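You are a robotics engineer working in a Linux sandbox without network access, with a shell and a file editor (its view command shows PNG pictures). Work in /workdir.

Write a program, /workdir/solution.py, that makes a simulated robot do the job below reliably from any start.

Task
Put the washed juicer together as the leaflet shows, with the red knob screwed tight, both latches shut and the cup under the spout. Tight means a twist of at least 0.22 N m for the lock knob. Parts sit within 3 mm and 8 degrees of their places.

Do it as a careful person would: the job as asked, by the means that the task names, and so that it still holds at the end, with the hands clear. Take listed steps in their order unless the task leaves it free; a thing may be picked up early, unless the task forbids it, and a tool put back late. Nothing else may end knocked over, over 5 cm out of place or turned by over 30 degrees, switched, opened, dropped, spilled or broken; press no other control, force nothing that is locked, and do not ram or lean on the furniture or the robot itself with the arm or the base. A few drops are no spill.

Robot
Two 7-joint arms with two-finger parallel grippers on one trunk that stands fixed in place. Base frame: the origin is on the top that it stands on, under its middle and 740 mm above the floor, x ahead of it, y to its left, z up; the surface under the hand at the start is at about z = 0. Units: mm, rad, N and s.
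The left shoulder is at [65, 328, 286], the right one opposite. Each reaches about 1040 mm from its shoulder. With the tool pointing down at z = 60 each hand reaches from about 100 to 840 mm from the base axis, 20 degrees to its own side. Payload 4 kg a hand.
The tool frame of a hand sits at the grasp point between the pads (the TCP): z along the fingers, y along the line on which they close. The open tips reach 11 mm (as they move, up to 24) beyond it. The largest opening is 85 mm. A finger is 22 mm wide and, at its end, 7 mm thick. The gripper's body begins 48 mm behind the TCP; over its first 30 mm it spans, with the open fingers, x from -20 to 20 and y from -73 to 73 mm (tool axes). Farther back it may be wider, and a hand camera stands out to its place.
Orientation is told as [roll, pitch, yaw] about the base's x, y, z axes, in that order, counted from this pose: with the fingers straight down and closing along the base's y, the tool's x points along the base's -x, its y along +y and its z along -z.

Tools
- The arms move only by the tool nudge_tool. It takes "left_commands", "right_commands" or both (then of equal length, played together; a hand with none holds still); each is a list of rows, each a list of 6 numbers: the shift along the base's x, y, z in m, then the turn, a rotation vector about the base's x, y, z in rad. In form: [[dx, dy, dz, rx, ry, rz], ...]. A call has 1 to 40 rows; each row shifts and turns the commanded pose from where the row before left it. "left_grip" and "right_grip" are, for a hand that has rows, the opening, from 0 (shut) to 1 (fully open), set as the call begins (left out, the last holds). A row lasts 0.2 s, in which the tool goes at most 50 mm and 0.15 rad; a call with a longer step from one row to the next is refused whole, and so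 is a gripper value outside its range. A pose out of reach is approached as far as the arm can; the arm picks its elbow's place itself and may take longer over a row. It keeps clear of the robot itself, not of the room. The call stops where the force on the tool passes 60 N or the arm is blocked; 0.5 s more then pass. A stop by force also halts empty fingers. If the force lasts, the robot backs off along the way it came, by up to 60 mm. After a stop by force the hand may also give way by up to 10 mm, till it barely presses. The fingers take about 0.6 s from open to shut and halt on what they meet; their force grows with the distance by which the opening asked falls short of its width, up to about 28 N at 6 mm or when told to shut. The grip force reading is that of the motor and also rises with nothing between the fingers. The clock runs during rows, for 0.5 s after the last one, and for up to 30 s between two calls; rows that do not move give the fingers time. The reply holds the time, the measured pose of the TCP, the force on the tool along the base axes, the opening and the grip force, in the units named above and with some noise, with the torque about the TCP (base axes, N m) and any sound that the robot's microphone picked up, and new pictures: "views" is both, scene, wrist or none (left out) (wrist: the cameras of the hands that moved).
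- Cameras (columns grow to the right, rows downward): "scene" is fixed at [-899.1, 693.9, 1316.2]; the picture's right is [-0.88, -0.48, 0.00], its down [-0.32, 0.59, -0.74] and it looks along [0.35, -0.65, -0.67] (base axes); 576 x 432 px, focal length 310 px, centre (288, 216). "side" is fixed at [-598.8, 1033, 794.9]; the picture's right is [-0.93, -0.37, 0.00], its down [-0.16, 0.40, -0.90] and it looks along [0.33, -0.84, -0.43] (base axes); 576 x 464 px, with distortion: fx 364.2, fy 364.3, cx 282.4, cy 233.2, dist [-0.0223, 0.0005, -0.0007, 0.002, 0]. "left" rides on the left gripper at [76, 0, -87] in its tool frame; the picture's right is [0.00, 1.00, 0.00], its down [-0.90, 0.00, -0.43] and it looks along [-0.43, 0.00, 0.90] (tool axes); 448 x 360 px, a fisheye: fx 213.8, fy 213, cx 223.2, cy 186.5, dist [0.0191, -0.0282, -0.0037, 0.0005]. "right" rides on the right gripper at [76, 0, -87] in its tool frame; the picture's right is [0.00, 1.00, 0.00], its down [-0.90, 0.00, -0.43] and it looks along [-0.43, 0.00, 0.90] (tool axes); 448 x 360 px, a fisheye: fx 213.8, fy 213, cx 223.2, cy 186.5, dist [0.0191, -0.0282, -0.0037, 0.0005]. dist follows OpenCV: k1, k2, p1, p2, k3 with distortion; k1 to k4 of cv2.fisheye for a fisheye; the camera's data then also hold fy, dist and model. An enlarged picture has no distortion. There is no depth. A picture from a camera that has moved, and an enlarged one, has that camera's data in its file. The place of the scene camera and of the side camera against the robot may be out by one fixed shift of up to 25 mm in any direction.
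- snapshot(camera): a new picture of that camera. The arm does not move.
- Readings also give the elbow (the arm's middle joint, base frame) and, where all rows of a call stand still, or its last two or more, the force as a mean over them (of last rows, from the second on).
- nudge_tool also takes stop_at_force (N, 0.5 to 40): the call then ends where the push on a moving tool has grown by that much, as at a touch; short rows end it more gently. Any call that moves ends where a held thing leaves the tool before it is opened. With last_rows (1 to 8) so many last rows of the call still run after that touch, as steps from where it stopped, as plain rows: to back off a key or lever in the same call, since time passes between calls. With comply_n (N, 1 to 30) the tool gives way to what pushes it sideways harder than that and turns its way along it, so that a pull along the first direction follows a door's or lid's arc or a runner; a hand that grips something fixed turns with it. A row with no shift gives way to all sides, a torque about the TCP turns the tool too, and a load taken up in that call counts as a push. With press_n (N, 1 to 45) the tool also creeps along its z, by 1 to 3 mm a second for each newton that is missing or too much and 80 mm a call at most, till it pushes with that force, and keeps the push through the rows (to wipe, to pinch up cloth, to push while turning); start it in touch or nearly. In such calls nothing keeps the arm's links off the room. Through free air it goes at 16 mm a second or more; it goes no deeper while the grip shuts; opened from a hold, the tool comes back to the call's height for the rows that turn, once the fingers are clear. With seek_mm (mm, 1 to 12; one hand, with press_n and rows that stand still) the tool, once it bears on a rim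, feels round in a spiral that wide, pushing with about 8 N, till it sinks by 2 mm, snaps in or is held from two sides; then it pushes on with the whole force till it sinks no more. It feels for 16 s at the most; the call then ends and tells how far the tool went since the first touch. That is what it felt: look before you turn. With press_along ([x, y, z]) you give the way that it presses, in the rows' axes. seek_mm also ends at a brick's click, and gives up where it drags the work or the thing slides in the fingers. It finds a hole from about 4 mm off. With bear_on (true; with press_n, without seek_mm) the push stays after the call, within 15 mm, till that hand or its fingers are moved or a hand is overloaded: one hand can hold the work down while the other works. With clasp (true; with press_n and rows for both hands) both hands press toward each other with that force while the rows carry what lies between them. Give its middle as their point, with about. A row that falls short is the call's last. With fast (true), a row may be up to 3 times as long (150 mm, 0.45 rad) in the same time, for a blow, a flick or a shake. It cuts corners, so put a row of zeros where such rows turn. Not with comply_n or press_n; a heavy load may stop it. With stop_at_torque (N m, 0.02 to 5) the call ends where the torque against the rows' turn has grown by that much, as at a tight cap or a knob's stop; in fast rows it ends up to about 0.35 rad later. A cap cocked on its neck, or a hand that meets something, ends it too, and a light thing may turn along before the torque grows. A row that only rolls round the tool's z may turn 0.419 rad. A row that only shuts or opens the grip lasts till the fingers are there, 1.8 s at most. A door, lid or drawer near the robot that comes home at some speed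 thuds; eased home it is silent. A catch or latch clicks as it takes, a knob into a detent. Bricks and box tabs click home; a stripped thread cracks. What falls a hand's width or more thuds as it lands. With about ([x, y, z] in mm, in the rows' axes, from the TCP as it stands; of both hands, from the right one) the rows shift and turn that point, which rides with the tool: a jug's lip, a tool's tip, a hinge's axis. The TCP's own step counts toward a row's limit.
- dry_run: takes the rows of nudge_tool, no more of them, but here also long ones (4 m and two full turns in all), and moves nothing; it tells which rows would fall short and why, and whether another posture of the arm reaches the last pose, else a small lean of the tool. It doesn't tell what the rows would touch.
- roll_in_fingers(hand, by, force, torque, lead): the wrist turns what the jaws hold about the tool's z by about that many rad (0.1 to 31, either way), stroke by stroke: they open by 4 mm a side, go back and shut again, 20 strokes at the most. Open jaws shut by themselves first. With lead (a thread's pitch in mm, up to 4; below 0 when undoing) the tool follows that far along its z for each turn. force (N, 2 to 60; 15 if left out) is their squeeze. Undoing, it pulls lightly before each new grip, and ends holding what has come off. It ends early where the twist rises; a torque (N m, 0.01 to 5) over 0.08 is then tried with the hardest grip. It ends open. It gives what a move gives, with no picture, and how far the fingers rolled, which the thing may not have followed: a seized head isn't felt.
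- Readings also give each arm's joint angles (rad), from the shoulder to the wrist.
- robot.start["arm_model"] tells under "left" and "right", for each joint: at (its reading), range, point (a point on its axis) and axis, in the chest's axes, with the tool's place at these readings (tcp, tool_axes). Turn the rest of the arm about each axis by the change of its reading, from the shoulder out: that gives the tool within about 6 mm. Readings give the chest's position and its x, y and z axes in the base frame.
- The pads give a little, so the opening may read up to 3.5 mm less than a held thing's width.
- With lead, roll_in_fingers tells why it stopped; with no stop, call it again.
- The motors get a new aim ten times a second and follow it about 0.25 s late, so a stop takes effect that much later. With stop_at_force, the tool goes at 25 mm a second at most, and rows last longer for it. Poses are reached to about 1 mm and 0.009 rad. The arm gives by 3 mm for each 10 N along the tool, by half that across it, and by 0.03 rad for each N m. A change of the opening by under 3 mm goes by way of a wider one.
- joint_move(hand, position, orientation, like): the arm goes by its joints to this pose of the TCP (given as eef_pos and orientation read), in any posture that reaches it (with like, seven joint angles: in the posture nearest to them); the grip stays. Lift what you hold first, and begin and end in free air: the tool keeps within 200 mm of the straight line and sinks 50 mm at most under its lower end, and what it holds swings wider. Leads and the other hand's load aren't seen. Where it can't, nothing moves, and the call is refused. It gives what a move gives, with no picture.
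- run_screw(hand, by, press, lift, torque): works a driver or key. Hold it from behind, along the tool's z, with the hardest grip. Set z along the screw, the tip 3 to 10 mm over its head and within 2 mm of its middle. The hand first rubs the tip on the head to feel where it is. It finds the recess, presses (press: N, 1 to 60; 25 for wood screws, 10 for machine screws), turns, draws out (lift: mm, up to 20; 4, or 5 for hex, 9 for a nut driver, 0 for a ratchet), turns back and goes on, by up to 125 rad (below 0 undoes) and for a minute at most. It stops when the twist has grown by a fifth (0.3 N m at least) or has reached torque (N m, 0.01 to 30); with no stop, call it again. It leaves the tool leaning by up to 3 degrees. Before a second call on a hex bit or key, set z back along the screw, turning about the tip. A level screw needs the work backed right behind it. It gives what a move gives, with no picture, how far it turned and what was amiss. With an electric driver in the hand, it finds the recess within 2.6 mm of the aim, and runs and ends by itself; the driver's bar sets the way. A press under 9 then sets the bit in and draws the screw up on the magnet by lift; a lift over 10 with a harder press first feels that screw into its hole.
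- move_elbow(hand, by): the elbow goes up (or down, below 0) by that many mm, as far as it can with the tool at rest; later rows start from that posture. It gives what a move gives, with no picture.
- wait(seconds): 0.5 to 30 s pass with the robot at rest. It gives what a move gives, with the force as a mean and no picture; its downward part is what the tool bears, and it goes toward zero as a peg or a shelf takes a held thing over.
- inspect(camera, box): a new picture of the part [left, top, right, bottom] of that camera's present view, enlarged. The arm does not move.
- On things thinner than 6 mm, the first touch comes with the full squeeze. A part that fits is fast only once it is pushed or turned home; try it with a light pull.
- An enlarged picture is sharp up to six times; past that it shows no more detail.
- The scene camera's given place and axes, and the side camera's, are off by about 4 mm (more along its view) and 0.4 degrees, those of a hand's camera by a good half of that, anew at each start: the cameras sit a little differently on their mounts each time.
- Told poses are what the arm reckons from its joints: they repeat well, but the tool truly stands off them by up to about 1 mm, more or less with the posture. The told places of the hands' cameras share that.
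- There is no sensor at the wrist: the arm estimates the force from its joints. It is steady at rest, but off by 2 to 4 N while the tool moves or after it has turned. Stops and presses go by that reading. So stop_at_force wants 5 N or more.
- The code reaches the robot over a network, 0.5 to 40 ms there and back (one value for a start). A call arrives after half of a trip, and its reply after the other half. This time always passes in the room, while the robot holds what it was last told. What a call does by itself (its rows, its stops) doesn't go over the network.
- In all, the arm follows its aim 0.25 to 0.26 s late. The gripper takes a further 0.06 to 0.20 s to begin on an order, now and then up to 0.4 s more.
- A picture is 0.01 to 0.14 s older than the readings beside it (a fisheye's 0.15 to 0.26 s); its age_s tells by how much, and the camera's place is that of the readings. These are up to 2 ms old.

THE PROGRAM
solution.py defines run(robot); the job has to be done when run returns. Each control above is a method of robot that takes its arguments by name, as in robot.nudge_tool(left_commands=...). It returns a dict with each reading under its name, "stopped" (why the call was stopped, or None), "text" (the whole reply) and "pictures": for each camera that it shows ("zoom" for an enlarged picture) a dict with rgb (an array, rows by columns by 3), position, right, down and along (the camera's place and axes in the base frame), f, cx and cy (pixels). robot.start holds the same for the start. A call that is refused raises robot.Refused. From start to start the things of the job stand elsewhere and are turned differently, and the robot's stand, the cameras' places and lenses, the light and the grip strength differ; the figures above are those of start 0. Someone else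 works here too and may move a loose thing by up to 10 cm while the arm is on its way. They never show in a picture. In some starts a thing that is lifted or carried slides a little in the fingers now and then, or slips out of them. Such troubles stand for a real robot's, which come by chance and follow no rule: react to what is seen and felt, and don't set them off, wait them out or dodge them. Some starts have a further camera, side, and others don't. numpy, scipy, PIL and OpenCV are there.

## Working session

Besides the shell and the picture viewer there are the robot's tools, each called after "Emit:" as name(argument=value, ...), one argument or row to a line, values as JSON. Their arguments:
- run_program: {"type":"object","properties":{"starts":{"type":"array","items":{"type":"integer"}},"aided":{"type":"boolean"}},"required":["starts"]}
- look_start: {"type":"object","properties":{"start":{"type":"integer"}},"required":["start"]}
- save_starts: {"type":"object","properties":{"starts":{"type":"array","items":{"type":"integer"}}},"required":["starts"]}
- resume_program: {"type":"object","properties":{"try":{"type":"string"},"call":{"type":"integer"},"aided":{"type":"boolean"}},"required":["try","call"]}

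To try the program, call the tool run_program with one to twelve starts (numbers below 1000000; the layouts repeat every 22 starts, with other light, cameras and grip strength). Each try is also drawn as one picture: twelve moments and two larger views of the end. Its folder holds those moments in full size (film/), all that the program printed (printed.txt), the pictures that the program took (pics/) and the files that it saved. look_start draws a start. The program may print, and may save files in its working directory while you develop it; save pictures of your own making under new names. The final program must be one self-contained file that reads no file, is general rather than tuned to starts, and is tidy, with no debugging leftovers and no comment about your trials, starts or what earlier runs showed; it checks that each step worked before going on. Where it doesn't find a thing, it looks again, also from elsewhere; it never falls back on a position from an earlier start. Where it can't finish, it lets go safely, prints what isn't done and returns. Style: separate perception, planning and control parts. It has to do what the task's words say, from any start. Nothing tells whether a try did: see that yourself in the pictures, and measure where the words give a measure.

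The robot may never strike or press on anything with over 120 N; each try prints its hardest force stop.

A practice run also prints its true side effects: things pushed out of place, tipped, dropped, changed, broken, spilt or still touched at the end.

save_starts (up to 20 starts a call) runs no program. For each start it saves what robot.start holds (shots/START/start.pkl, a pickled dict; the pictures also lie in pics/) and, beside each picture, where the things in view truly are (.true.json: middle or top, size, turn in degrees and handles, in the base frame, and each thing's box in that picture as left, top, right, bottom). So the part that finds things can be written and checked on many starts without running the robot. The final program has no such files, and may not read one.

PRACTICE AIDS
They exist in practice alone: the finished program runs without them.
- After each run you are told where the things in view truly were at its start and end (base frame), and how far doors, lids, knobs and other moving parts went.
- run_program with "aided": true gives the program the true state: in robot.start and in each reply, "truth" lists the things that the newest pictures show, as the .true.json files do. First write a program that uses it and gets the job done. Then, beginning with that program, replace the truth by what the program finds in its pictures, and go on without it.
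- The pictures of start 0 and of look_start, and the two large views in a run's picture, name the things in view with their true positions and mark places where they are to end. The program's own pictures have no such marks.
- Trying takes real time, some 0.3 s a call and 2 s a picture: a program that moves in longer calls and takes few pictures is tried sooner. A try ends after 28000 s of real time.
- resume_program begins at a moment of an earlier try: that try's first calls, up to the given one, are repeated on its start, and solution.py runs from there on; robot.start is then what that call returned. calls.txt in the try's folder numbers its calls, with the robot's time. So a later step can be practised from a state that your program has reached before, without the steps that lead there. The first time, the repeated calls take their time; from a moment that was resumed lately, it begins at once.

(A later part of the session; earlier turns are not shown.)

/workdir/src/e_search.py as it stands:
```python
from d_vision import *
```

```bash
cd /workdir; cat src/d_vision.py
```

```text
from c_models import *

# ======================================================================================
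# Perception, part 1: pictures, and fitting a shape's edges to them
# ======================================================================================


def camera_pose(picture):
    axes = np.column_stack([picture["right"], picture["down"], picture["along"]])
    u, _, vt = np.linalg.svd(axes)
    return frame(picture["position"], u @ vt)


class View:
    """An enlarged picture, which has no distortion, with the place of its camera."""

    def __init__(self, picture, mount=None, blockers=None):
        self.rgb = np.asarray(picture["rgb"])
        self.f, self.centre = float(picture["f"]), np.array([picture["cx"], picture["cy"]], float)
        self.told = camera_pose(picture)
        self.mount = np.eye(4) if mount is None else mount
        self.blockers = np.zeros((0, 3, 3)) if blockers is None else blockers
        self.tone = cv2.GaussianBlur(np.sqrt(self.rgb.astype(np.float32) + 8), (0, 0), 0.7)
        self.size = np.array(self.rgb.shape[1::-1])
        self._fields = {}

    @property
    def pose(self):
        return self.told @ self.mount

    @property
    def eye(self):
        return self.pose[:3, 3]

    def local(self, points):
        return apply(inverse(self.pose), points)

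    def pixels(self, local):
        return self.f * local[..., :2] / np.maximum(local[..., 2:], 1e-3) + self.centre

    def project(self, points):
        return self.pixels(self.local(points))

    def inside(self, pixels, margin=3):
        return ((pixels > margin) & (pixels < self.size - 1 - margin)).all(-1)

    def scale(self, point):
        """Millimetres to a pixel at that point."""
        return max(self.local(point)[2], 20.0) / self.f

    def hidden(self, points, triangles, slack=0.8):
        """Which points lie behind any of the triangles or behind the hand."""
        faces = self.local(np.concatenate([triangles, self.blockers]))
        faces = faces[(faces[..., 2] > 1).all(1)]
        local = self.local(points)
        out = np.zeros(len(points), bool)
        if not len(faces) or not len(points):
            return out
        corner, spot = self.pixels(faces), self.pixels(local)
        side = np.roll(corner, -1, 1) - corner
        area = side[:, 0, 0] * side[:, 1, 1] - side[:, 0, 1] * side[:, 1, 0]
        low, high = corner.min(1), corner.max(1)
        keep = (area < -1e-6) & (low < spot.max(0)).all(1) & (high > spot.min(0)).all(1)
        corner, side, area, low, high, faces = (a[keep] for a in (corner, side, area, low, high, faces))
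        x, y = spot[:, :1], spot[:, 1:]
        p, t = np.nonzero((x >= low[:, 0]) & (x <= high[:, 0]) & (y >= low[:, 1]) & (y <= high[:, 1]))
        offset = spot[p, None] - corner[t]
        share = (side[t, :, 0] * offset[..., 1] - side[t, :, 1] * offset[..., 0]) / area[t, None]
        depth = 1 / np.maximum((share / faces[t][:, [2, 0, 1], 2]).sum(1), 1e-9)
        out[p[(share >= 0).all(1) & (depth < local[p, 2] - slack)]] = True
        return out

    def field(self, blur):
        """Edge direction as a doubled angle, with a length of 1 on a clear edge and 0 on a plain face."""
        if blur not in self._fields:
            self._fields[blur] = edge_field(self.tone, blur)
        return self._fields[blur]


def edge_field(tone, blur, faint=0.07):
    gx, gy = (cv2.Sobel(tone, cv2.CV_32F, *order, scale=1 / 8) for order in ((1, 0), (0, 1)))
    xx, yy, xy = (gx * gx).mean(2), (gy * gy).mean(2), (gx * gy).mean(2)
    field = np.dstack([xx - yy, 2 * xy]) / (xx + yy + faint ** 2)[..., None]
    return cv2.GaussianBlur(field, (0, 0), blur) * math.sqrt(1 + blur * blur / 2.5) if blur else field


def lookup(image, pixels):
    """The image at fractional pixels, zero outside it."""
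    flat = np.ascontiguousarray(pixels.reshape(-1, 2), np.float32)
    flat = np.concatenate([flat, np.zeros((-len(flat) % 1024 or 1024, 2), np.float32)]).reshape(-1, 1024, 2)
    values = cv2.remap(image, flat, None, cv2.INTER_LINEAR)
    return values.reshape(-1, *image.shape[2:])[:pixels.size // 2].reshape(pixels.shape[:-1] + image.shape[2:])


class Trace:
    """Points on those edges of a shape that one view should show, in the shape's own frame."""

    def __init__(self, view, shape, pose, others=None, step=4.0, most=700):
        self.view = view
        index = shape.outline(apply(inverse(pose), view.eye))
        local = view.local(apply(pose, shape.edges[index]))
        ahead = (local[..., 2] > 5).all(1)
        index, ends = index[ahead], view.pixels(local[ahead])
        length = np.linalg.norm(ends[:, 1] - ends[:, 0], axis=1)
        total = np.r_[0, np.cumsum(length)]
        at = np.arange(0.5, total[-1], step)
        which = np.searchsorted(total, at) - 1
        edge, share = index[which], (at - total[which]) / length[which]
        along = shape.edges[edge, 1] - shape.edges[edge, 0]
        points = shape.edges[edge, 0] + share[:, None] * along
        keep = np.flatnonzero(view.inside(view.project(apply(pose, points))))
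        keep = keep[::len(keep) // (2 * most) + 1]
        self.framed = len(keep)
        solid = shape.solid(pose)
        keep = keep[~view.hidden(apply(pose, points[keep]), solid if others is None else np.concatenate([solid, others]))]
        self.edge, self.share = edge[keep], share[keep]
        self.points, self.along = points[keep], unit(along[keep])

    def __len__(self):
        return len(self.points)

    def drawn(self, poses):
        """Camera coordinates, pixels and edge normals of the points, for one pose or many."""
        relative = inverse(self.view.pose) @ poses
        turned = np.swapaxes(relative[..., :3, :3], -1, -2)
        local, along = self.points @ turned + relative[..., None, :3, 3], self.along @ turned
        tangent = unit(along[..., :2] * local[..., 2:] - local[..., :2] * along[..., 2:])
        return local, self.view.pixels(local), tangent[..., ::-1] * (1, -1)

    def response(self, poses, blur=0):
        """How well the picture bears out each point: 1 on an edge that runs its way."""
        _, pixels, normal = self.drawn(poses)
        field = lookup(self.view.field(blur), pixels)
        x, y = normal[..., 0], normal[..., 1]
        return field[..., 0] * (x * x - y * y) + field[..., 1] * 2 * x * y

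    def measure(self, pose, reach):
        """For each point: how far off the picture's edge lies along its normal, and how plain it is."""
        local, pixels, normal = self.drawn(pose)
        count = int(math.ceil(reach)) + 2
        steps = np.arange(-count, count + 1)
        sideways = np.array([-1.5, 0, 1.5])[:, None, None] * (normal[:, ::-1] * (1, -1))[:, None, None]
        line = pixels[:, None, None] + steps[:, None] * normal[:, None, None] + sideways
        profile = lookup(self.view.tone, np.clip(line, 0, self.view.size - 1)).mean(1)
        slope = np.sqrt(((profile[:, 2:] - profile[:, :-2]) ** 2).mean(2)) / 2
        before, here, after = slope[:, :-2], slope[:, 1:-1], slope[:, 2:]
        where = steps[2:-2] + 0.5 * (before - after) / np.minimum(before - 2 * here + after, -1e-6)
        plain = here ** 2 / (here ** 2 + 0.06 ** 2)
        merit = ((here >= before) & (here > after)) * plain * here ** 0.3 * np.exp(-1.2 * np.minimum((where / reach) ** 2, 9))
        best = (np.arange(len(self)), merit.argmax(1))
        found = merit[best] > 1e-3
        return local, normal, np.where(found, where[best], 0), plain[best] * found

    def support(self, pose, within=1.3):
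        """For each point, 0 to 1: whether an edge of its direction lies right there."""
        _, _, offset, plain = self.measure(pose, 2.0)
        return (np.abs(offset) < within) * np.clip(self.response(pose) * 2, 0, 1) * (plain > 0.15)


def twist(vector):
    return frame(vector[:3], rot(vector[3:]))


def fit(views, shape, pose, loose, others=None, reaches=(5, 3, 2, 1.5), about=None, mount_loose=None, step=4.0):
    """Moves `pose` till the shape's edges lie on those of the views.

    `loose` tells how far the pose may be out, as three shifts and three turns in the frame `about`.
    With `mount_loose` the camera's seat on the hand, which the views share, is corrected as well.
    """
    about = pose if about is None else about
    held = inverse(about) @ pose
    spread = np.maximum(np.r_[loose, np.zeros(6) if mount_loose is None else mount_loose], 1e-6)
    state, mount = np.zeros(12), views[0].mount.copy()
    for reach in reaches:
        traces = [t for t in (Trace(v, shape, pose, others, step) for v in views) if len(t)]
        if not traces:
            break
        for _ in range(2):
            rows, offsets, weights = [], [], []
            base = about @ twist(state[:6])
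            for trace in traces:
                local, normal, offset, plain = trace.measure(pose, reach)
                depth = local[:, 2:]
                pull = trace.view.f / depth * np.hstack([normal, -(normal * local[:, :2] / depth).sum(1, keepdims=True)])
                own = pull @ (inverse(trace.view.pose) @ base)[:3, :3]
                rows.append(np.hstack([own, np.cross(apply(held, trace.points), own), -pull, -np.cross(local, pull)]))
                offsets.append(offset)
                weights.append(plain)
            rows, offsets, weights = np.vstack(rows) * spread, np.concatenate(offsets), np.concatenate(weights)
            change = np.zeros(12)
            for width in (reach, reach * 0.6, reach * 0.4):
                weight = weights / (1 + ((offsets - rows @ change) / width) ** 2) ** 2 * 0.5
                change = np.linalg.solve((rows.T * weight) @ rows + np.eye(12), (rows.T * weight) @ offsets - state / spread)
            state += change * spread
            pose = about @ twist(state[:6]) @ held
            if mount_loose is not None:
                views[0].mount[:] = mount @ twist(state[6:])
    return pose


def agreement(views, shape, pose, others=None):
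    """The share of the shape's visible edges that the views bear out, and how many points tell so."""
    traces = [t for t in (Trace(v, shape, pose, others) for v in views) if len(t)]
    votes = np.concatenate([t.support(pose) for t in traces] + [np.zeros(0)])
    return (float(votes.mean()) if len(votes) else 0.0), len(votes)
```

```bash
cd /workdir; cat src/f_planning.py
```

```text
from e_search import *

# ======================================================================================
# Planning, part 1: what the arms reach and what they keep clear of
# ======================================================================================

SWIVELS = np.radians([0, 20, -20, 40, -40, 60, -60])
LEAST_MARGIN = np.array([0.1, 0.1, 0.1, 0.08, 0.1, 0.06, 0.2])
LEAST_BEND = 0.3
MAST_BALLS = np.array([(0, 0, z, 20) for z in range(120, 800, 30)] + [(30, 0, 900, 95)], float)


def axis_turns(axis, angles):
    """Rotations about a coordinate axis, one for each angle."""
    cross = np.cross(np.eye(3), np.eye(3)[axis])
    angles = angles[..., None, None]
    return np.eye(3) + np.sin(angles) * cross + (1 - np.cos(angles)) * (cross @ cross)


class Arm:
    """One arm, taken as a ball shoulder, an elbow and a ball wrist."""

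    def __init__(self, start, hand):
        model = start["arm_model"][hand]
        chest = frame(start["chest position"], np.array(start["chest axes"]).T)
        self.limits = np.array(model["range"])
        carried, points, axes = chest, [], []
        for reading, point, axis in zip(model["at"], model["point"], model["axis"]):
            points.append(apply(carried, point))
            axes.append(carried[:3, :3] @ axis)
            carried = carried @ frame(point, rot(-reading * unit(axis))) @ shift(*-np.array(point))
        stretched = carried @ frame(model["tcp"], np.array(model["tool_axes"]).T)
        self.signs = np.sign([axis[1] + axis[2] for axis in axes])
        self.shoulder = np.array([*points[0][:2], points[1][2]])
        self.upper, self.fore, self.hand = np.diff([points[1][2], points[3][2], points[5][2], stretched[2, 3]])
        self.stretched = stretched[:3, :3]

    def bearing(self, point):
        return math.atan2(point[1] - self.shoulder[1], point[0] - self.shoulder[0])

    def postures(self, tools):
        """Joint angles and elbows for each tool pose and each swivel of the elbow."""
        wrist = tools[:, :3, 3] - self.hand * tools[:, :3, 2] - self.shoulder
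        span = np.linalg.norm(wrist, axis=1)
        line = unit(wrist)
        side = unit(np.cross(UP, line))
        lift = np.arccos(np.clip((self.upper ** 2 + span ** 2 - self.fore ** 2) / (2 * self.upper * span), -1, 1))
        outward = np.cos(SWIVELS)[:, None] * np.cross(line, side)[:, None] + np.sin(SWIVELS)[:, None] * side[:, None]
        upper = (np.cos(lift)[:, None] * line)[:, None] + np.sin(lift)[:, None, None] * outward
        fore = unit(wrist[:, None] - self.upper * upper)
        heading = np.arctan2(line[:, 1], line[:, 0])[:, None]
        q1 = heading + wrap(np.arctan2(upper[..., 1], upper[..., 0]) - heading, math.pi)
        q2 = np.arctan2(upper[..., 0] * np.cos(q1) + upper[..., 1] * np.sin(q1), upper[..., 2])
        axes = axis_turns(2, q1) @ axis_turns(1, q2)
        fore = np.einsum("nkji,nkj->nki", axes, fore)
        q3, q4 = np.arctan2(fore[..., 1], fore[..., 0]), np.arccos(np.clip(fore[..., 2], -1, 1))
        axes = axes @ axis_turns(2, q3) @ axis_turns(1, q4)
        rest = np.swapaxes(axes, -1, -2) @ (tools[:, :3, :3] @ self.stretched.T)[:, None]
        q5, q7 = np.arctan2(rest[..., 1, 2], rest[..., 0, 2]), np.arctan2(rest[..., 2, 1], -rest[..., 2, 0])
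        q6 = np.arccos(np.clip(rest[..., 2, 2], -1, 1))
        return np.stack([wrap(q1), q2, q3, q4, q5, q6, q7], -1) * self.signs, self.shoulder + self.upper * upper

    def balls(self, tools, elbows):
        """The upper arm, forearm and hand as rows of x, y, z and radius; six, five and seven of them."""
        wrist = tools[..., :3, 3] - self.hand * tools[..., :3, 2]
        camera = tools[..., :3, :3] @ (62, 0, -135) + tools[..., :3, 3]
        tcp = tools[..., :3, 3]
        rows = [(self.shoulder + s * (elbows - self.shoulder), 58) for s in np.linspace(0.15, 1, 6)]
        rows += [(elbows + s * (wrist - elbows), 52) for s in np.linspace(0.2, 1, 5)]
        rows += [(wrist + s * (tcp - wrist), r) for s, r in ((0.17, 48), (0.34, 46), (0.5, 46), (0.66, 50), (0.8, 60), (0.97, 30))]
        rows += [(camera, 48)]
        return np.stack([np.concatenate([np.broadcast_to(p, elbows.shape), np.full(elbows.shape[:-1] + (1,), r)], -1)
                         for p, r in rows], -2)

    def reach(self, tools, obstacles):
        """For each tool pose: how awkward the best posture is (infinite if there is none), and that posture."""
        angles, elbows = self.postures(tools)
        margin = np.minimum(angles - self.limits[:, 0], self.limits[:, 1] - angles) - LEAST_MARGIN
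        margin[..., 3] = np.minimum(margin[..., 3], angles[..., 3] - LEAST_BEND)
        balls = self.balls(tools[:, None], elbows).astype(np.float32)
        room = np.minimum(ball_gap(balls[..., :14, :], obstacles.astype(np.float32)), ball_gap(balls[..., 11:, :], balls[..., :4, :]))
        cost = 1.5 * np.exp(-np.maximum(margin, 0) / 0.15).sum(-1) + 3 * np.exp(-np.maximum(room, 0) / 20) + 1.5 * SWIVELS ** 2
        cost[(margin < 0).any(-1) | (room < 5)] = np.inf
        best = (np.arange(len(tools)), cost.argmin(1))
        return cost[best], angles[best]


def ball_gap(these, those):
    """The narrowest gap between two sets of balls."""
    a, b = these[..., :, None, :], those[..., None, :, :]
    apart = np.sqrt(sum((a[..., k] - b[..., k]) ** 2 for k in range(3)))
    return (apart - a[..., 3] - b[..., 3]).min((-1, -2))


CUBE_CORNERS = np.array(list(itertools.product((-1, 1), repeat=3)), float)
FAR_ENOUGH = 25.0


def hand_clearance(tools, opening, cloud, enough=FAR_ENOUGH):
    """For each tool pose, the distance from the hand to the nearest point of the cloud, up to `enough`."""
    poses, sizes = (array.astype(np.float32) for array in hand_boxes(round(opening)))
    corners = hand_corners(tools, opening)
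    cloud = cloud[cloud[:, 2] > corners[..., 2].min() - enough]
    cloud = cloud[((cloud > corners.min((0, 1)) - enough) & (cloud < corners.max((0, 1)) + enough)).all(1)]
    out = np.full(len(tools), float(enough))
    for k, tool in enumerate(tools):
        x, y, z = inverse(tool)[:3].astype(np.float32) @ np.vstack([cloud.T, np.ones(len(cloud), np.float32)])
        x_, y = np.abs(x), np.abs(y)
        near = (y < 76 + enough) & (z < 25 + enough) & ((x_ < 20 + enough) | ((z < enough - 70) & (x_ < 102 + enough)))
        local = np.column_stack([x[near], y[near], z[near]])
        beyond = np.abs((local - poses[:, None, :3, 3]) @ poses[:, :3, :3]) - sizes[:, None]
        outside = np.maximum(np.maximum(beyond[..., 0], beyond[..., 1]), beyond[..., 2])
        near = outside < enough
        distance = np.linalg.norm(np.maximum(beyond[near], 0), axis=-1) + np.minimum(outside[near], 0)
        out[k] = distance.min(initial=enough)
    return out


@functools.lru_cache(maxsize=None)
def box_corners(opening):
    half = np.array([apply(pose, CUBE_CORNERS * size) for pose, size in zip(*hand_boxes(opening))])
    return np.concatenate([half, half * (1, -1, 1)], 1).reshape(-1, 3)


def hand_corners(tools, opening):
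    """The corners of the hand's boxes at each tool pose; the first 32 are those of the fingers."""
    tools = np.asarray(tools)
    return box_corners(round(opening)) @ np.swapaxes(tools[:, :3, :3], 1, 2) + tools[:, None, :3, 3]


def glide(poses, step=12.0):
    """The poses with more in between, no farther apart than `step` mm or its worth in turning."""
    out = [poses[0]]
    for a, b in zip(poses, poses[1:]):
        distance, angle = gap(a, b)
        count = max(1, math.ceil(max(distance, 320 * angle) / step))
        out += [between(a, b, (k + 1) / count) for k in range(count)]
    return np.array(out)


class Scene:
    """Where things are believed to be."""

    def __init__(self, arms):
        self.arms = arms
        self.things = {"mast": (MAST, np.eye(4))}
        self.things.update({f"{hand} foot": (ARM_FOOT, shift(*arm.shoulder[:2])) for hand, arm in arms.items()})
        self.clutter = np.zeros((0, 3))
        self.wall = 700.0
        self.idle = {}

    def put(self, part, pose):
        self.things[part.name] = (part.shape, pose)

    def take(self, part):
        self.things.pop(part.name, None)

    def pose(self, part):
        return self.things[part.name][1] if part.name in self.things else None

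    def is_table(self, spot):
        return True

    def cloud(self, about, reach, without=None, spacing=3.0):
        """Points on everything within `reach` of the spot `about` on the table."""
        clouds = [self.clutter]
        for name, (shape, pose) in self.things.items():
            if name != without and np.linalg.norm(pose[:2, 3] - about[:2]) < reach + 250:
                clouds.append(apply(pose, shape.skin(spacing if shape not in (LEAFLET, MAST, ARM_FOOT) else 8.0)))
        cloud = np.concatenate(clouds)
        return cloud[np.linalg.norm(cloud[:, :2] - about[:2], axis=1) < reach].astype(np.float32)

    def reach(self, hand, tools):
        """Arm.reach, with the mast and the other arm in the way."""
        other = HANDS[1 - HANDS.index(hand)]
        tools = np.asarray(tools).reshape(-1, 4, 4)
        _, first, index = np.unique(np.round(tools.reshape(-1, 16), 2) + 0.0, axis=0, return_index=True, return_inverse=True)
        obstacles = np.concatenate([MAST_BALLS, self.idle[other]])
        cost, angles = map(np.concatenate, zip(*(self.arms[hand].reach(tools[first[k:k + 200]], obstacles)
                                                 for k in range(0, len(first), 200))))
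        return cost[index.ravel()], angles[index.ravel()]

    def room(self, tools, opening):
        """For each tool pose, how far the hand behind its fingers keeps from the table and the wall."""
        corners = hand_corners(tools, opening)[:, 32:]
        return np.minimum(corners[..., 2].min(1) - 3, self.wall - corners[..., 0].max(1))

    def clearance(self, tools, opening, cloud, enough=FAR_ENOUGH):
        return np.minimum(hand_clearance(tools, opening, cloud, enough), self.room(tools, opening))

    def rest_pose(self, hand):
        arm = self.arms[hand]
        bearing = math.copysign(1.25, arm.shoulder[1])
        return frame((*(arm.shoulder + polar(340, bearing))[:2], 380), rot((0, 0, bearing + math.pi / 2)) @ TOOL_DOWN)

    def rest_balls(self, hand):
        tool = self.rest_pose(hand)
        return self.arms[hand].balls(tool, self.arms[hand].postures(tool[None])[1][0, 0])

    def route(self, hand, start, posture, goal, opening, load=None):
        """Tool poses from `start` to `goal` through free air, or None. `load` is a cloud in the tool's frame."""
        cost, goal_posture = self.reach(hand, goal)
        if not np.isfinite(cost[0]):
            return None
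        middle = (start[:3, 3] + goal[:3, 3]) / 2
        cloud = self.cloud(middle, gap(start, goal)[0] / 2 + 450, spacing=8.0)
        tree = cKDTree(cloud)

        def clearance(tools):
            free = self.clearance(tools, opening, cloud)
            if load is not None:
                points = np.array([apply(tool, load) for tool in tools])
                near = tree.query(points, distance_upper_bound=FAR_ENOUGH)[0].min(1)
                free = np.minimum(free, np.minimum(near, points[..., 2].min(1)))
            return free

        at_ends = clearance([start, goal])
        for way in sorted(ways(self.arms[hand], start, goal, goal_posture[0, 6] - posture[6]), key=way_length):
            cost, angles = self.reach(hand, way[1:])
            usable = np.flatnonzero(np.isfinite(cost))
            if len(usable) < len(cost) - usable[0] or usable[0] > 3 or np.abs(np.diff(angles[usable, 6])).max(initial=0) > 2:
                continue
            dense = glide(way, 22)
            from_ends = np.linalg.norm(dense[:, None, :3, 3] - [start[:3, 3], goal[:3, 3]], axis=-1)
            needed = np.minimum((at_ends + 0.15 * from_ends).min(1), 20) - 2
            if all((clearance(dense[k::5]) > needed[k::5]).all() for k in range(min(5, len(dense)))):
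                return way
        return None


def way_length(way):
    steps = np.diff(way[:, :3, 3], axis=0)
    return np.linalg.norm(steps, axis=1).sum() + 0.3 * np.abs(steps[:, 2]).sum()


def ways(arm, start, goal, roll):
    """Ways that swing round the arm's foot, low or high and tight or wide, while the last joint turns by `roll`."""
    ends = (start, goal)
    bearings = np.array([arm.bearing(end[:3, 3]) for end in ends])
    radii = [np.linalg.norm(end[:2, 3] - arm.shoulder[:2]) for end in ends]
    yaws = np.array([yaw_of(end[:3, :3] @ TOOL_DOWN) for end in ends])
    leans = [rotvec(rot((0, 0, -yaw)) @ end[:3, :3] @ TOOL_DOWN) for yaw, end in zip(yaws, ends)]
    expected = bearings[1] - bearings[0] - arm.signs[6] * roll
    yaws[1] = yaws[0] + expected + wrap(yaws[1] - yaws[0] - expected)
    s = np.linspace(0, 1, 21)
    direct = [(None, 1.0)]
    raised = list(itertools.product((0, 50, 100, 170, 250), (0.2, 0.6)))
    for (rise, ramp), bulge, upright_ in itertools.product(direct + raised, (0, 90, -90, 180, -180), (0, 1)):
        if rise is None:
            u, z = s, np.interp(s, (0, 1), (start[2, 3], goal[2, 3]))
        else:
            top = max(start[2, 3], goal[2, 3]) + rise
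            u = np.clip((s - 0.1) / 0.8, 0, 1) if ramp < 0.5 else s
            z = np.interp(s, (0, ramp, max(ramp, 0.8), 1), (start[2, 3], top, top, goal[2, 3]))
        arch = np.sin(math.pi * u)
        places = polar(np.interp(u, (0, 1), radii) + bulge * arch ** 0.7, np.interp(u, (0, 1), bearings), z)
        lean = (leans[0] + np.outer(u, leans[1] - leans[0])) * (1 - upright_ * arch ** 0.7)[:, None]
        way = np.tile(np.eye(4), (len(s), 1, 1))
        way[:, :3, 3] = places + (*arm.shoulder[:2], 0)
        way[:, :3, :3] = rot(np.outer(np.interp(u, (0, 1), yaws), UP)) @ rot(lean) @ TOOL_DOWN
        yield way


# ======================================================================================
# Planning, part 2: grasps
# ======================================================================================

PICK_LIFT = 90.0
Pick = collections.namedtuple("Pick", "hand grasp opening lift")
Place = collections.namedtuple("Place", "target lead opening")


def tightness(clearance):
    return max(4 * math.exp(-clearance / 2.5) - 0.17, 0) if clearance > 0.7 else math.inf


class Handling:
    """Chooses how a part is taken from where it stands and brought to one of some targets."""

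    def __init__(self, scene, part, pose):
        self.scene, self.part, self.pose = scene, part, pose
        self.grasps = part.grasps
        self.in_part = np.array([grasp.tool for grasp in self.grasps])
        self.around = scene.cloud(pose[:3, 3], 330, without=part.name)
        self.tree = cKDTree(scene.cloud(pose[:3, 3], 280, without=part.name, spacing=8.0))
        self._picks = {}
        tools = pose @ self.in_part
        self.lifts = np.stack([np.broadcast_to(UP, tools[:, :3, 2].shape), -tools[:, :3, 2]], 1) * PICK_LIFT
        self.pick_cost, self.pick_roll = {}, {}
        for hand in HANDS:
            low, angles = scene.reach(hand, tools)
            above = np.repeat(tools[:, None], 2, 1)
            above[..., :3, 3] += self.lifts
            high = scene.reach(hand, above)[0].reshape(-1, 2)
            self.pick_cost[hand] = (low[:, None] + high) / 2 + [[g.cost, g.cost + 0.05] for g in self.grasps]
            self.pick_roll[hand] = angles[:, 6]

    def fingers(self, tools, grasp, spares, around):
        """The cost and the opening with which the fingers best pass along `tools`."""
        best = (math.inf, FULL_OPENING)
        for spare in sorted({min(spare, grasp.spare) for spare in spares}, reverse=True):
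            free = self.scene.clearance(tools[:1], grasp.width + spare, around, 11)[0] - 1
            if free > 0.7:
                free = min(free, self.scene.clearance(tools[1:], grasp.width + spare, around, 11).min() - 1)
            best = min(best, (tightness(min(free, spare / 2)), grasp.width + spare))
            if free > spare / 2 - 3 or free < 2 - spare / 2:
                break
        return best

    def pick(self, index, way):
        """The cost and the opening for one grasp, lifted straight up (way 0) or along the fingers."""
        if (index, way) not in self._picks:
            offsets = np.array([shift(*share * self.lifts[index, way]) for share in (0, 0.1, 0.22, 0.4, 0.65, 1)])
            tools = offsets @ self.pose @ self.in_part[index]
            cost, opening = self.fingers(tools, self.grasps[index], (24, 16, 9, 5), self.around)
            if np.isfinite(cost):
                cost += self.scraping(offsets @ self.pose, self.tree)
            self._picks[index, way] = (cost, opening)
        return self._picks[index, way]

    def scraping(self, poses, tree):
        """The cost of the part's own way, which starts at rest."""
        points = np.array([apply(pose, self.part.shape.skin(8.0)) for pose in glide(poses)])
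        free = tree.query(points, distance_upper_bound=FAR_ENOUGH)[0].min(1)
        return 0.0 if free.min() > min(free[0] - 1, 8) else tightness(free.min() - 4)

    def best(self, targets, leads, barred=(), upright_only=False):
        """The cheapest (cost, Pick, Place), or None.

        `leads` are (cost, shifts): the part passes those shifts from its target, in order, on its way in.
        """
        targets = np.asarray(targets)
        tools = targets[None] @ self.in_part[:, None]
        around = self.scene.cloud(targets[0, :3, 3], 380, without=self.part.name)
        entries = []
        for hand, (number, (lead_cost, lead)) in itertools.product(HANDS, enumerate(leads)):
            low, angles = self.scene.reach(hand, tools)
            high = self.scene.reach(hand, shift(*lead[0]) @ tools)[0]
            roll = np.abs(angles[:, 6].reshape(tools.shape[:2]) - self.pick_roll[hand][:, None])
            cost = (((low + high) / 2).reshape(tools.shape[:2]) + 0.04 * roll + lead_cost)[..., None] + self.pick_cost[hand][:, None]
            if upright_only:
                cost[self.in_part[:, 2, 2] > -0.999] = np.inf
            entries += [(cost[at], hand, number, *at) for at in zip(*np.nonzero(np.isfinite(cost)))]
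        best, places = None, {}
        for cost, hand, number, index, which, way in sorted(entries):
            if best is not None and cost >= best[0]:
                break
            if (hand, index) in barred:
                continue
            lead, key = leads[number][1], (number, (np.round(tools[index, which], 1) + 0.0).tobytes())
            if key not in places:
                places[key] = self.place(self.grasps[index], targets[which], lead, around)
            cost += places[key][0]
            if np.isfinite(cost) and (best is None or cost < best[0]):
                pick_cost, opening = self.pick(index, way)
                if np.isfinite(pick_cost) and (best is None or cost + pick_cost < best[0]):
                    best = (cost + pick_cost, Pick(hand, index, opening, self.lifts[index, way]),
                            Place(targets[which], lead, places[key][1]))
        return best

    def place(self, grasp, target, lead, around):
        """The cost of bringing the hand in along `lead` and straight up again, and the opening to let go with."""
        tool = target @ grasp.tool
        out = np.array([shift(z=z) @ tool for z in (0, 9, 20, 36, 60, 90)])
        cost, opening = self.fingers(out, grasp, (16, 9, 5), around)
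        if np.isfinite(cost) and len(lead) > 1:
            way_in = glide([shift(*offset) @ tool for offset in lead] + [tool], 18)
            cost += tightness(self.scene.clearance(way_in, grasp.width, around, 11).min() - 1)
        return cost, opening

    def relay(self, finish, barred=()):
        """A move to a free spot on the table from which `finish(handling)` finds a good way home, or None."""
        best = None
        for spot in free_spots(self.scene, self.part)[:5]:
            stands = [upright(*spot, 0, a) @ shift(*-self.part.middle[:2]) for a in ALL_ROUND[::2]]
            for _ in range(3):
                first = self.best(stands, [(0.0, [UP * 70])], barred)
                if first is None:
                    break
                second = finish(Handling(self.scene, self.part, first[2].target))
                if second is not None and (best is None or first[0] + second[0] < best[0]):
                    best = (first[0] + second[0], *first[1:])
                if not self.part.period or (second is not None and second[0] < 2.5):
                    break
                stands = [stand for stand in stands if gap(stand, first[2].target)[1] > 0.6]
            if best is not None and best[0] < 5:
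                break
        return best


def free_spots(scene, part):
    """Spots on the table where the part could stand, the roomiest and handiest first."""
    motor = scene.pose(MOTOR)[:2, 3]
    grid = np.stack(np.meshgrid(np.arange(120, scene.wall - 120, 15), np.arange(-900, 500, 15)), -1).reshape(-1, 2)
    cloud = scene.cloud(motor, 2000, without=part.name, spacing=8.0)
    room = cKDTree(cloud[:, :2]).query(grid)[0] - np.linalg.norm(part.shape.skin(8.0)[:, :2] - part.middle[:2], axis=1).max()
    handy = []
    for arm in scene.arms.values():
        distance = np.linalg.norm(grid - arm.shoulder[:2], axis=1)
        handy.append(np.maximum(np.maximum(330 - distance, distance - 580), 0) / 40)
    nearest = np.argmin([np.linalg.norm(motor - arm.shoulder[:2]) for arm in scene.arms.values()])
    cost = (4 * np.exp(-room / 22) + handy[nearest] + 0.15 * np.minimum(handy[1 - nearest], 6)
            + np.linalg.norm(grid - (motor + scene.pose(part)[:2, 3]) / 2, axis=1) / 400)
    spots = []
    for k in np.argsort(cost):
        if room[k] > 15 and scene.is_table(grid[k]) and all(np.linalg.norm(grid[k] - spot) > 110 for spot in spots):
            spots.append(grid[k])
            if len(spots) == 6:
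                break
    return spots


RELAY_COST = 2.5


def plan_step(scene, part, barred=()):
    """The next move of a part as (Pick, Place, whether that takes it home), or None."""
    motor = scene.pose(MOTOR)
    mate = scene.pose(COUPLING) if part is BASKET else motor
    seats = [upright(*apply(motor, part.seat[:3, 3]), yaw_of(mate) + a) for a in part.turns()]
    leads = [(0.0, [UP * part.hover])]
    if part is DRAWER:
        leads = [((70 - run) / 40, [(0, -run, part.hover), (0, -run, 2.5)]) for run in (70, 45, 25, 8)]
    if part is TIP:
        leads = [(0.0, [(31, 0, part.hover), (31, 0, 0)])]
    leads = [(cost, np.array(shifts, float) @ motor[:3, :3].T) for cost, shifts in leads]
    if part is DRAWER:
        others = Scene(scene.arms)
        others.things = {name: thing for name, thing in scene.things.items() if name not in (MOTOR.name, part.name)}
        tree = cKDTree(others.cloud(motor[:3, 3], 450, spacing=8.0))
        leads = [(cost, lead) for cost, lead in leads[:-1]
                 if tree.query([apply(pose, part.shape.skin(8.0)) for pose in glide([shift(*s) @ seats[0] for s in lead] + seats)]
                               )[0].min() > 9] + leads[-1:]

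    def finish(handling, barred=()):
        return handling.best(seats, leads, barred, upright_only=part is KNOB)

    handling = Handling(scene, part, scene.pose(part))
    direct = finish(handling, barred)
    if direct is None or direct[0] > RELAY_COST + 2:
        relay = handling.relay(finish, barred)
        if relay is not None and (direct is None or relay[0] + RELAY_COST < direct[0]):
            return relay[1], relay[2], False
    return None if direct is None else (direct[1], direct[2], True)
```

```bash
cd /workdir; cat tools/dev.py tools/common.py tools/p3.py tools/truth.py tools/show.py; cat solution.py
```

```text
"""dev helpers (exploration only)"""
import sys; sys.path.insert(0,'/workdir/src')
from a_geometry import *
import pickle
class Kin:
    def __init__(s,start,h):
        m=start['arm_model'][h]; C=frame(start['chest position'],np.array(start['chest axes']).T)
        s.at=np.array(m['at']); s.lim=np.array(m['range']); s.pt=apply(C,m['point']); s.ax=unit(np.array(m['axis'])@C[:3,:3].T)
        U,_,V=np.linalg.svd(np.array(m['tool_axes']).T); s.T0=C@frame(m['tcp'],U@V)
        s.K=np.array([np.cross(np.eye(3),a) for a in s.ax]); 
    def fk(s,q):
        q=np.atleast_2d(q); n=len(q); R=np.tile(np.eye(3),(n,1,1)); t=np.zeros((n,3)); P=[];A=[]
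        for i in range(7):
            P.append(R@s.pt[i]+t); A.append(R@s.ax[i]); d=(q[:,i]-s.at[i])[:,None,None]
            Ri=np.eye(3)+np.sin(d)*s.K[i]+(1-np.cos(d))*(s.K[i]@s.K[i])
            R=R@Ri; t=P[-1]-R@s.pt[i]
        T=np.tile(np.eye(4),(n,1,1)); T[:,:3,:3]=R@s.T0[:3,:3]; T[:,:3,3]=R@s.T0[:3,3]+t
        return T,np.stack(P,1),np.stack(A,1)
    def ik(s,T,q,it=60):
        q=np.array(q,float); 
        for _ in range(it):
            F,P,A=s.fk(q)
            e=np.concatenate([(T[...,:3,3]-F[:,:3,3])/300,Rotation.from_matrix(T[...,:3,:3]@F[:,:3,:3].transpose(0,2,1)).as_rotvec()],1)
            J=np.concatenate([np.cross(A,F[:,None,:3,3]-P)/300,A],2).transpose(0,2,1)
            dq=(J.transpose(0,2,1)@np.linalg.solve(J@J.transpose(0,2,1)+0.003*np.eye(6),e[...,None]))[...,0]
            dq/=np.maximum(1,np.abs(dq).max(1,keepdims=True)/0.4)
            q=np.clip(q+dq,s.lim[:,0]+.05,s.lim[:,1]-.05)
        return q,np.linalg.norm(e,axis=1)<0.004,P
CAM=frame([76,0,-87],np.column_stack([[0,1,0],unit([-.9025,0,-.4307]),unit([-.4307,0,.9025])]))
def project(p,X):
    X=np.asarray(X,float)-p['position']; x,y,z=X@np.array(p['right']),X@np.array(p['down']),X@np.array(p['along'])
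    if p.get('model')=='fisheye':
        r=np.hypot(x,y)+1e-9; th=np.arctan2(r,z); k=p['dist']; d=th*(1+k[0]*th**2+k[1]*th**4+k[2]*th**6+k[3]*th**8)/r
        return np.stack([p['f']*x*d+p['cx'],p['fy']*y*d+p['cy']],-1)
    return np.stack([p['f']*x/z+p['cx'],p['f']*y/z+p['cy']],-1)
class Bot:
    def __init__(s,robot,start0=None):
        s.r=robot; s.st=dict(robot.start); s0=start0 or robot.start; s.kin={h:Kin(s0,h) for h in HANDS}; s.truth={}; s.upd(robot.start); s.shots=[]
    def upd(s,r):
        s.st.update(r)
        for t in r.get('truth',[]): s.truth[t['name']]=t
        return r
    def pose(s,h): return frame(s.st[h+'_eef_pos'],Rotation.from_euler('xyz',s.st[h+'_orientation']).as_matrix()@TOOL_DOWN)
    def q(s,h): return np.array(s.st[h+'_joint angles'])
    def go(s,h,T,step=45,grip=None,pad=0,**k):
        C=s.pose(h); d=T[:3,3]-C[:3,3]; w=rotvec(T[:3,:3]@C[:3,:3].T)
        n=int(min(40-pad,max(1,np.ceil(np.linalg.norm(d)/step),np.ceil(np.linalg.norm(w)/0.14))))
        a={h+'_commands':[list(d/n/1000)+list(w/n)]*n+[[0]*6]*pad}
        if grip is not None: a[h+'_grip']=grip
        return s.upd(s.r.nudge_tool(**a,**k))
    def grip(s,h,g): return s.upd(s.r.nudge_tool(**{h+'_commands':[[0]*6],h+'_grip':g}))
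    def jm(s,h,T,like=None):
        a=dict(hand=h,position=list(T[:3,3]),orientation=list(Rotation.from_matrix(T[:3,:3]@TOOL_DOWN.T).as_euler('xyz')))
        if like is not None: a['like']=[float(x) for x in like]
        return s.upd(s.r.joint_move(**a))
    def zoom(s,h,X,rad,tag='',cam=None):
        Cm=s.pose(h)@CAM; p=dict(s.st0pics[h]) if hasattr(s,'st0pics') else dict(f=213.8,fy=213,cx=223.2,cy=186.5,dist=[0.0191,-0.0282,-0.0037,0.0005],model='fisheye')
        p.update(position=Cm[:3,3],right=Cm[:3,0],down=Cm[:3,1],along=Cm[:3,2])
        d=unit(np.array(X)-Cm[:3,3]); a=unit(np.cross(d,Cm[:3,1])); b=np.cross(d,a); an=np.linspace(0,6.28,16)[:,None]
        uv=project(p,np.array(X)+rad*(np.cos(an)*a+np.sin(an)*b))
        box=[int(max(0,uv[:,0].min())),int(max(0,uv[:,1].min())),int(min(448,uv[:,0].max()+1)),int(min(360,uv[:,1].max()+1))]
        r=s.r.inspect(camera=h,box=box); z=r['pictures']['zoom']; z.update(tag=tag,hand=h,tool=s.pose(h),tools={g:s.pose(g) for g in HANDS},widths={g:s.st[g+'_width'] for g in HANDS},truth=dict(s.truth),box=box); s.shots.append(z); return z
    def snap(s,h,tag=''):
        r=s.upd(s.r.snapshot(camera=h)); z=r['pictures'][h]; z.update(tag=tag,hand=h,truth=dict(s.truth))
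        if h in HANDS: z['tool']=s.pose(h)
        s.shots.append(z); return z
    def save(s): pickle.dump(s.shots,open('shots.pkl','wb'))
    def brief(s,h,tag=''):
        print(tag,np.round(s.st[h+'_eef_pos'],1),np.round(s.st[h+'_orientation'],3),'F',s.st[h+'_contact_force'],'T',s.st[h+'_ft_torque'],'w',s.st[h+'_width'],s.st[h+'_grip_force'],s.st.get('stopped'))
def look_pose(X,dist,el,az,up=20,roll=0):
    """camera at azimuth az/elevation el (deg) from X; X appears `up` deg above the axis; fingers above the line of sight"""
    d=np.array([math.cos(math.radians(el))*math.cos(math.radians(az)),math.cos(math.radians(el))*math.sin(math.radians(az)),math.sin(math.radians(el))])
    z=-d; x=np.array([math.sin(math.radians(az)),-math.cos(math.radians(az)),0]); y=np.cross(z,x)
    return frame(np.array(X)+dist*d,np.column_stack([x,y,z]))@turn(z=math.radians(roll))@turn(x=-math.radians(up))@inverse(CAM)
GP=np.array([[x,y,z] for x in(-15,15) for y in(-55,0,55) for z in(15,-20)]+[[x,y,z] for x in(-40,40) for y in(-73,0,73) for z in(-50,-100,-150,-200,-300)]+[[x,y,z] for x in(60,105) for y in(-30,30) for z in(-70,-130)],float)
def free(T,truth,m=15):
    P=apply(T,GP)
    if P[:,2].min()<m or P[:,0].max()>700: return False
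    for t in truth.values():
        if 'size' not in t: continue
        L=apply(inverse(upright(*t['centre'],math.radians(t['yaw']))),P); sz=np.array(t['size'])/2
        if 'motor' in t['name']: sz=sz+[70,0,0]
        if (np.abs(L)<sz+m).all(1).any(): return False
    if (np.hypot(P[:,0],P[:,1])<70).any() or (np.hypot(P[:,0]-60,np.abs(P[:,1])-330)<80).any(): return False
    return True
import sys; sys.path[:0]=['/workdir/src','/workdir/tools']
from f_planning import *
import truth as tr
NAMES={'juicer motor unit':(MOTOR,(-28,36.5)),'juice bowl':(BOWL,(-18,40)),'pulp drawer':(DRAWER,(0,13)),'tasting cup':(CUP,(0,0)),'lock knob':(KNOB,(0,0)),'drive coupling':(COUPLING,(0,0)),'mesh basket':(BASKET,(0,0)),'food pusher':(PUSHER,(0,0)),'seal collar':(COLLAR,(0,0)),'feed dish':(DISH,(0,0)),'spout tip':(TIP,(0,0)),'juicer cover':(COVER,(0,40))}
def tpose(t,off=(0,0)): return upright(*t['centre'][:2],t['foot_top_z'][0] if 'foot_top_z' in t else 0,math.radians(t['yaw']))@shift(*off)
def fill(sc,T):
    for n,t in T.items():
        if n in NAMES: sc.put(NAMES[n][0],tpose(t,NAMES[n][1]))
        elif 'leaflet' in n: sc.things[n]=(LEAFLET,tpose(t)); sc.wall=t['centre'][0]+100
    M=sc.pose(MOTOR)
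    if 'juicer leaflet' not in sc.things:
        sc.things['juicer leaflet']=(LEAFLET,upright(M[0,3]+270,M[1,3]-210,0,-math.pi/2)); sc.wall=max(M[0,3]+370,700)
    for s in(1,-1): sc.things[f'latch {s}']=(LATCH,M@latch_pose(s,LATCH_OPEN))
def scene_of(s):
    st=tr.start(s); sc=Scene({h:Arm(st,h) for h in HANDS}); fill(sc,tr.things(s))
    sc.idle={h:sc.rest_balls(h) for h in HANDS}; return sc
from common import *
import time
for s in eval(sys.argv[1]):
    sc=scene_of(s); M=sc.pose(MOTOR); out=[]; t0=time.time()
    for p in PARTS:
        for k in range(3):
            b=plan_step(sc,p)
            if b is None: out.append(p.name.upper()+'--'); sc.put(p,M@p.seat); break
            pk,pl,home=b; g=p.grasps[pk.grasp]; h=pk.hand
            a=shift(*pk.lift)@sc.pose(p)@g.tool; z=shift(*pl.lead[0])@pl.target@g.tool
            rest=sc.rest_pose(h); w0=sc.route(h,rest,sc.reach(h,rest)[1][0],a,pk.opening)
            sc.take(p); w1=sc.route(h,a,sc.reach(h,a)[1][0],z,g.width,apply(inverse(g.tool),p.shape.skin(8.)))
            sc.put(p,pl.target)
            if not home or k or w0 is None or w1 is None or p is DRAWER: out.append(f"{p.name.split()[-1][:4]} {h[0]}{round(math.degrees(math.acos(-g.tool[2,2])))}"+('' if home else '>'+str(np.round(pl.target[:2,3]).astype(int)))+(' NOWAY0' if w0 is None else '')+(' NOWAY1' if w1 is None else '')+(f' run{np.linalg.norm(pl.lead[-1]):.0f}' if p is DRAWER and home else ''))
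            if home: break
        if p is COVER:
            for sd in(1,-1): sc.things[f'latch {sd}']=(LATCH,M@latch_pose(sd,0))
    print(s,'; '.join(out),'|',round(time.time()-t0),flush=True)
import json,glob,pickle
def things(s):
    T={}
    for f in glob.glob(f'/workdir/shots/{s}/pics/*.true.json'):
        for t in json.load(open(f))['things']: T[t['name']]=t
    return T
def start(s): return pickle.load(open(f'/workdir/shots/{s}/start.pkl','rb'))
import pickle,sys,numpy as np,cv2
sys.path.insert(0,'/workdir/tools')
from tile import tile
def load(run):
    import glob
    return pickle.load(open(glob.glob(f'/workdir/runs/{run}*/shots.pkl')[0],'rb'))
def lab(s,i,im=None):
    im=(s['rgb'] if im is None else im).copy(); cv2.putText(im,f"{i} {s.get('tag','')}",(3,12),0,0.45,(255,255,0),1); return im
if __name__=='__main__':
    S=load(sys.argv[1]); idx=eval(sys.argv[4]) if len(sys.argv)>4 else range(len(S))
    print(len(S))
    tile([lab(S[i],i) for i in idx if i<len(S)],'/workdir/view/a.png',int(sys.argv[2]),float(sys.argv[3]))
import sys,time; sys.path.insert(0,'/workdir/tools')
from dev import *
def run(robot):
    b=Bot(robot); b.st0pics=robot.start['pictures']
    def P(x,y,z,yaw=0,tilt=0): return frame([x,y,z],rot([0,0,math.radians(yaw)])@rot([0,math.radians(tilt),0])@TOOL_DOWN)
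    def show(t,h):
        print(t,h,np.round(b.q(h),2),np.round(b.st[h+'_eef_pos']),round(b.st['clock'],1),b.st['stopped'])
    for h,s in(('left',1),('right',-1)):
        T=P(180,s*650,380,s*70); q,ok,_=b.kin[h].ik(T,np.array([[-1.2,0.1,0,1.4,0,1.5,0]]))
        for y in range(0,360,30):
            T=P(180,s*650,380,y); q,ok,_=b.kin[h].ik(T,np.array([[-1.2,0.1,0,1.4,0,1.5,0]]))
            if ok[0] and abs(q[0,6]-1.5)<.3: break
        print('like',np.round(q[0],2)); b.jm(h,T,q[0]); show('park',h)
    h='right'
    b.go(h,shift(10)@b.pose(h)); show('small',h)
    b.go(h,shift(0,0,-60)@b.pose(h)); show('down',h)
    b.go(h,shift(0,0,60)@b.pose(h)); show('up',h)
    for i in range(4):
        b.go(h,shift(60,-330)@turn(z=.5)@shift(-60,330)@b.pose(h)); show('arc',h)
    for X,rad,L in (((0,0,110),170,((400,35,-10),(420,30,25),(400,60,0))),((60,330,110),190,((450,35,-20),(450,55,-45)))):
      for d,el,az in L:
        T=look_pose(X,d,el,az,up=12,roll=180)
        try:
            r=b.jm(h,T); show('jm',h); b.zoom(h,X,rad,'mast')
        except robot.Refused as e: print('ref',str(e)[:100])
    for c in('scene','side'):
        try:
            p=robot.start['pictures'][c]; uv=project({**p,'model':None},np.array([[0,0,120.],[60,330,120]]))
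            for u in uv:
                z=robot.inspect(camera=c,box=[int(u[0]-40),int(u[1]-35),int(u[0]+40),int(u[1]+35)])['pictures']['zoom']; b.shots.append(z)
        except Exception as e: print(c,str(e)[:80])
    b.save()
```

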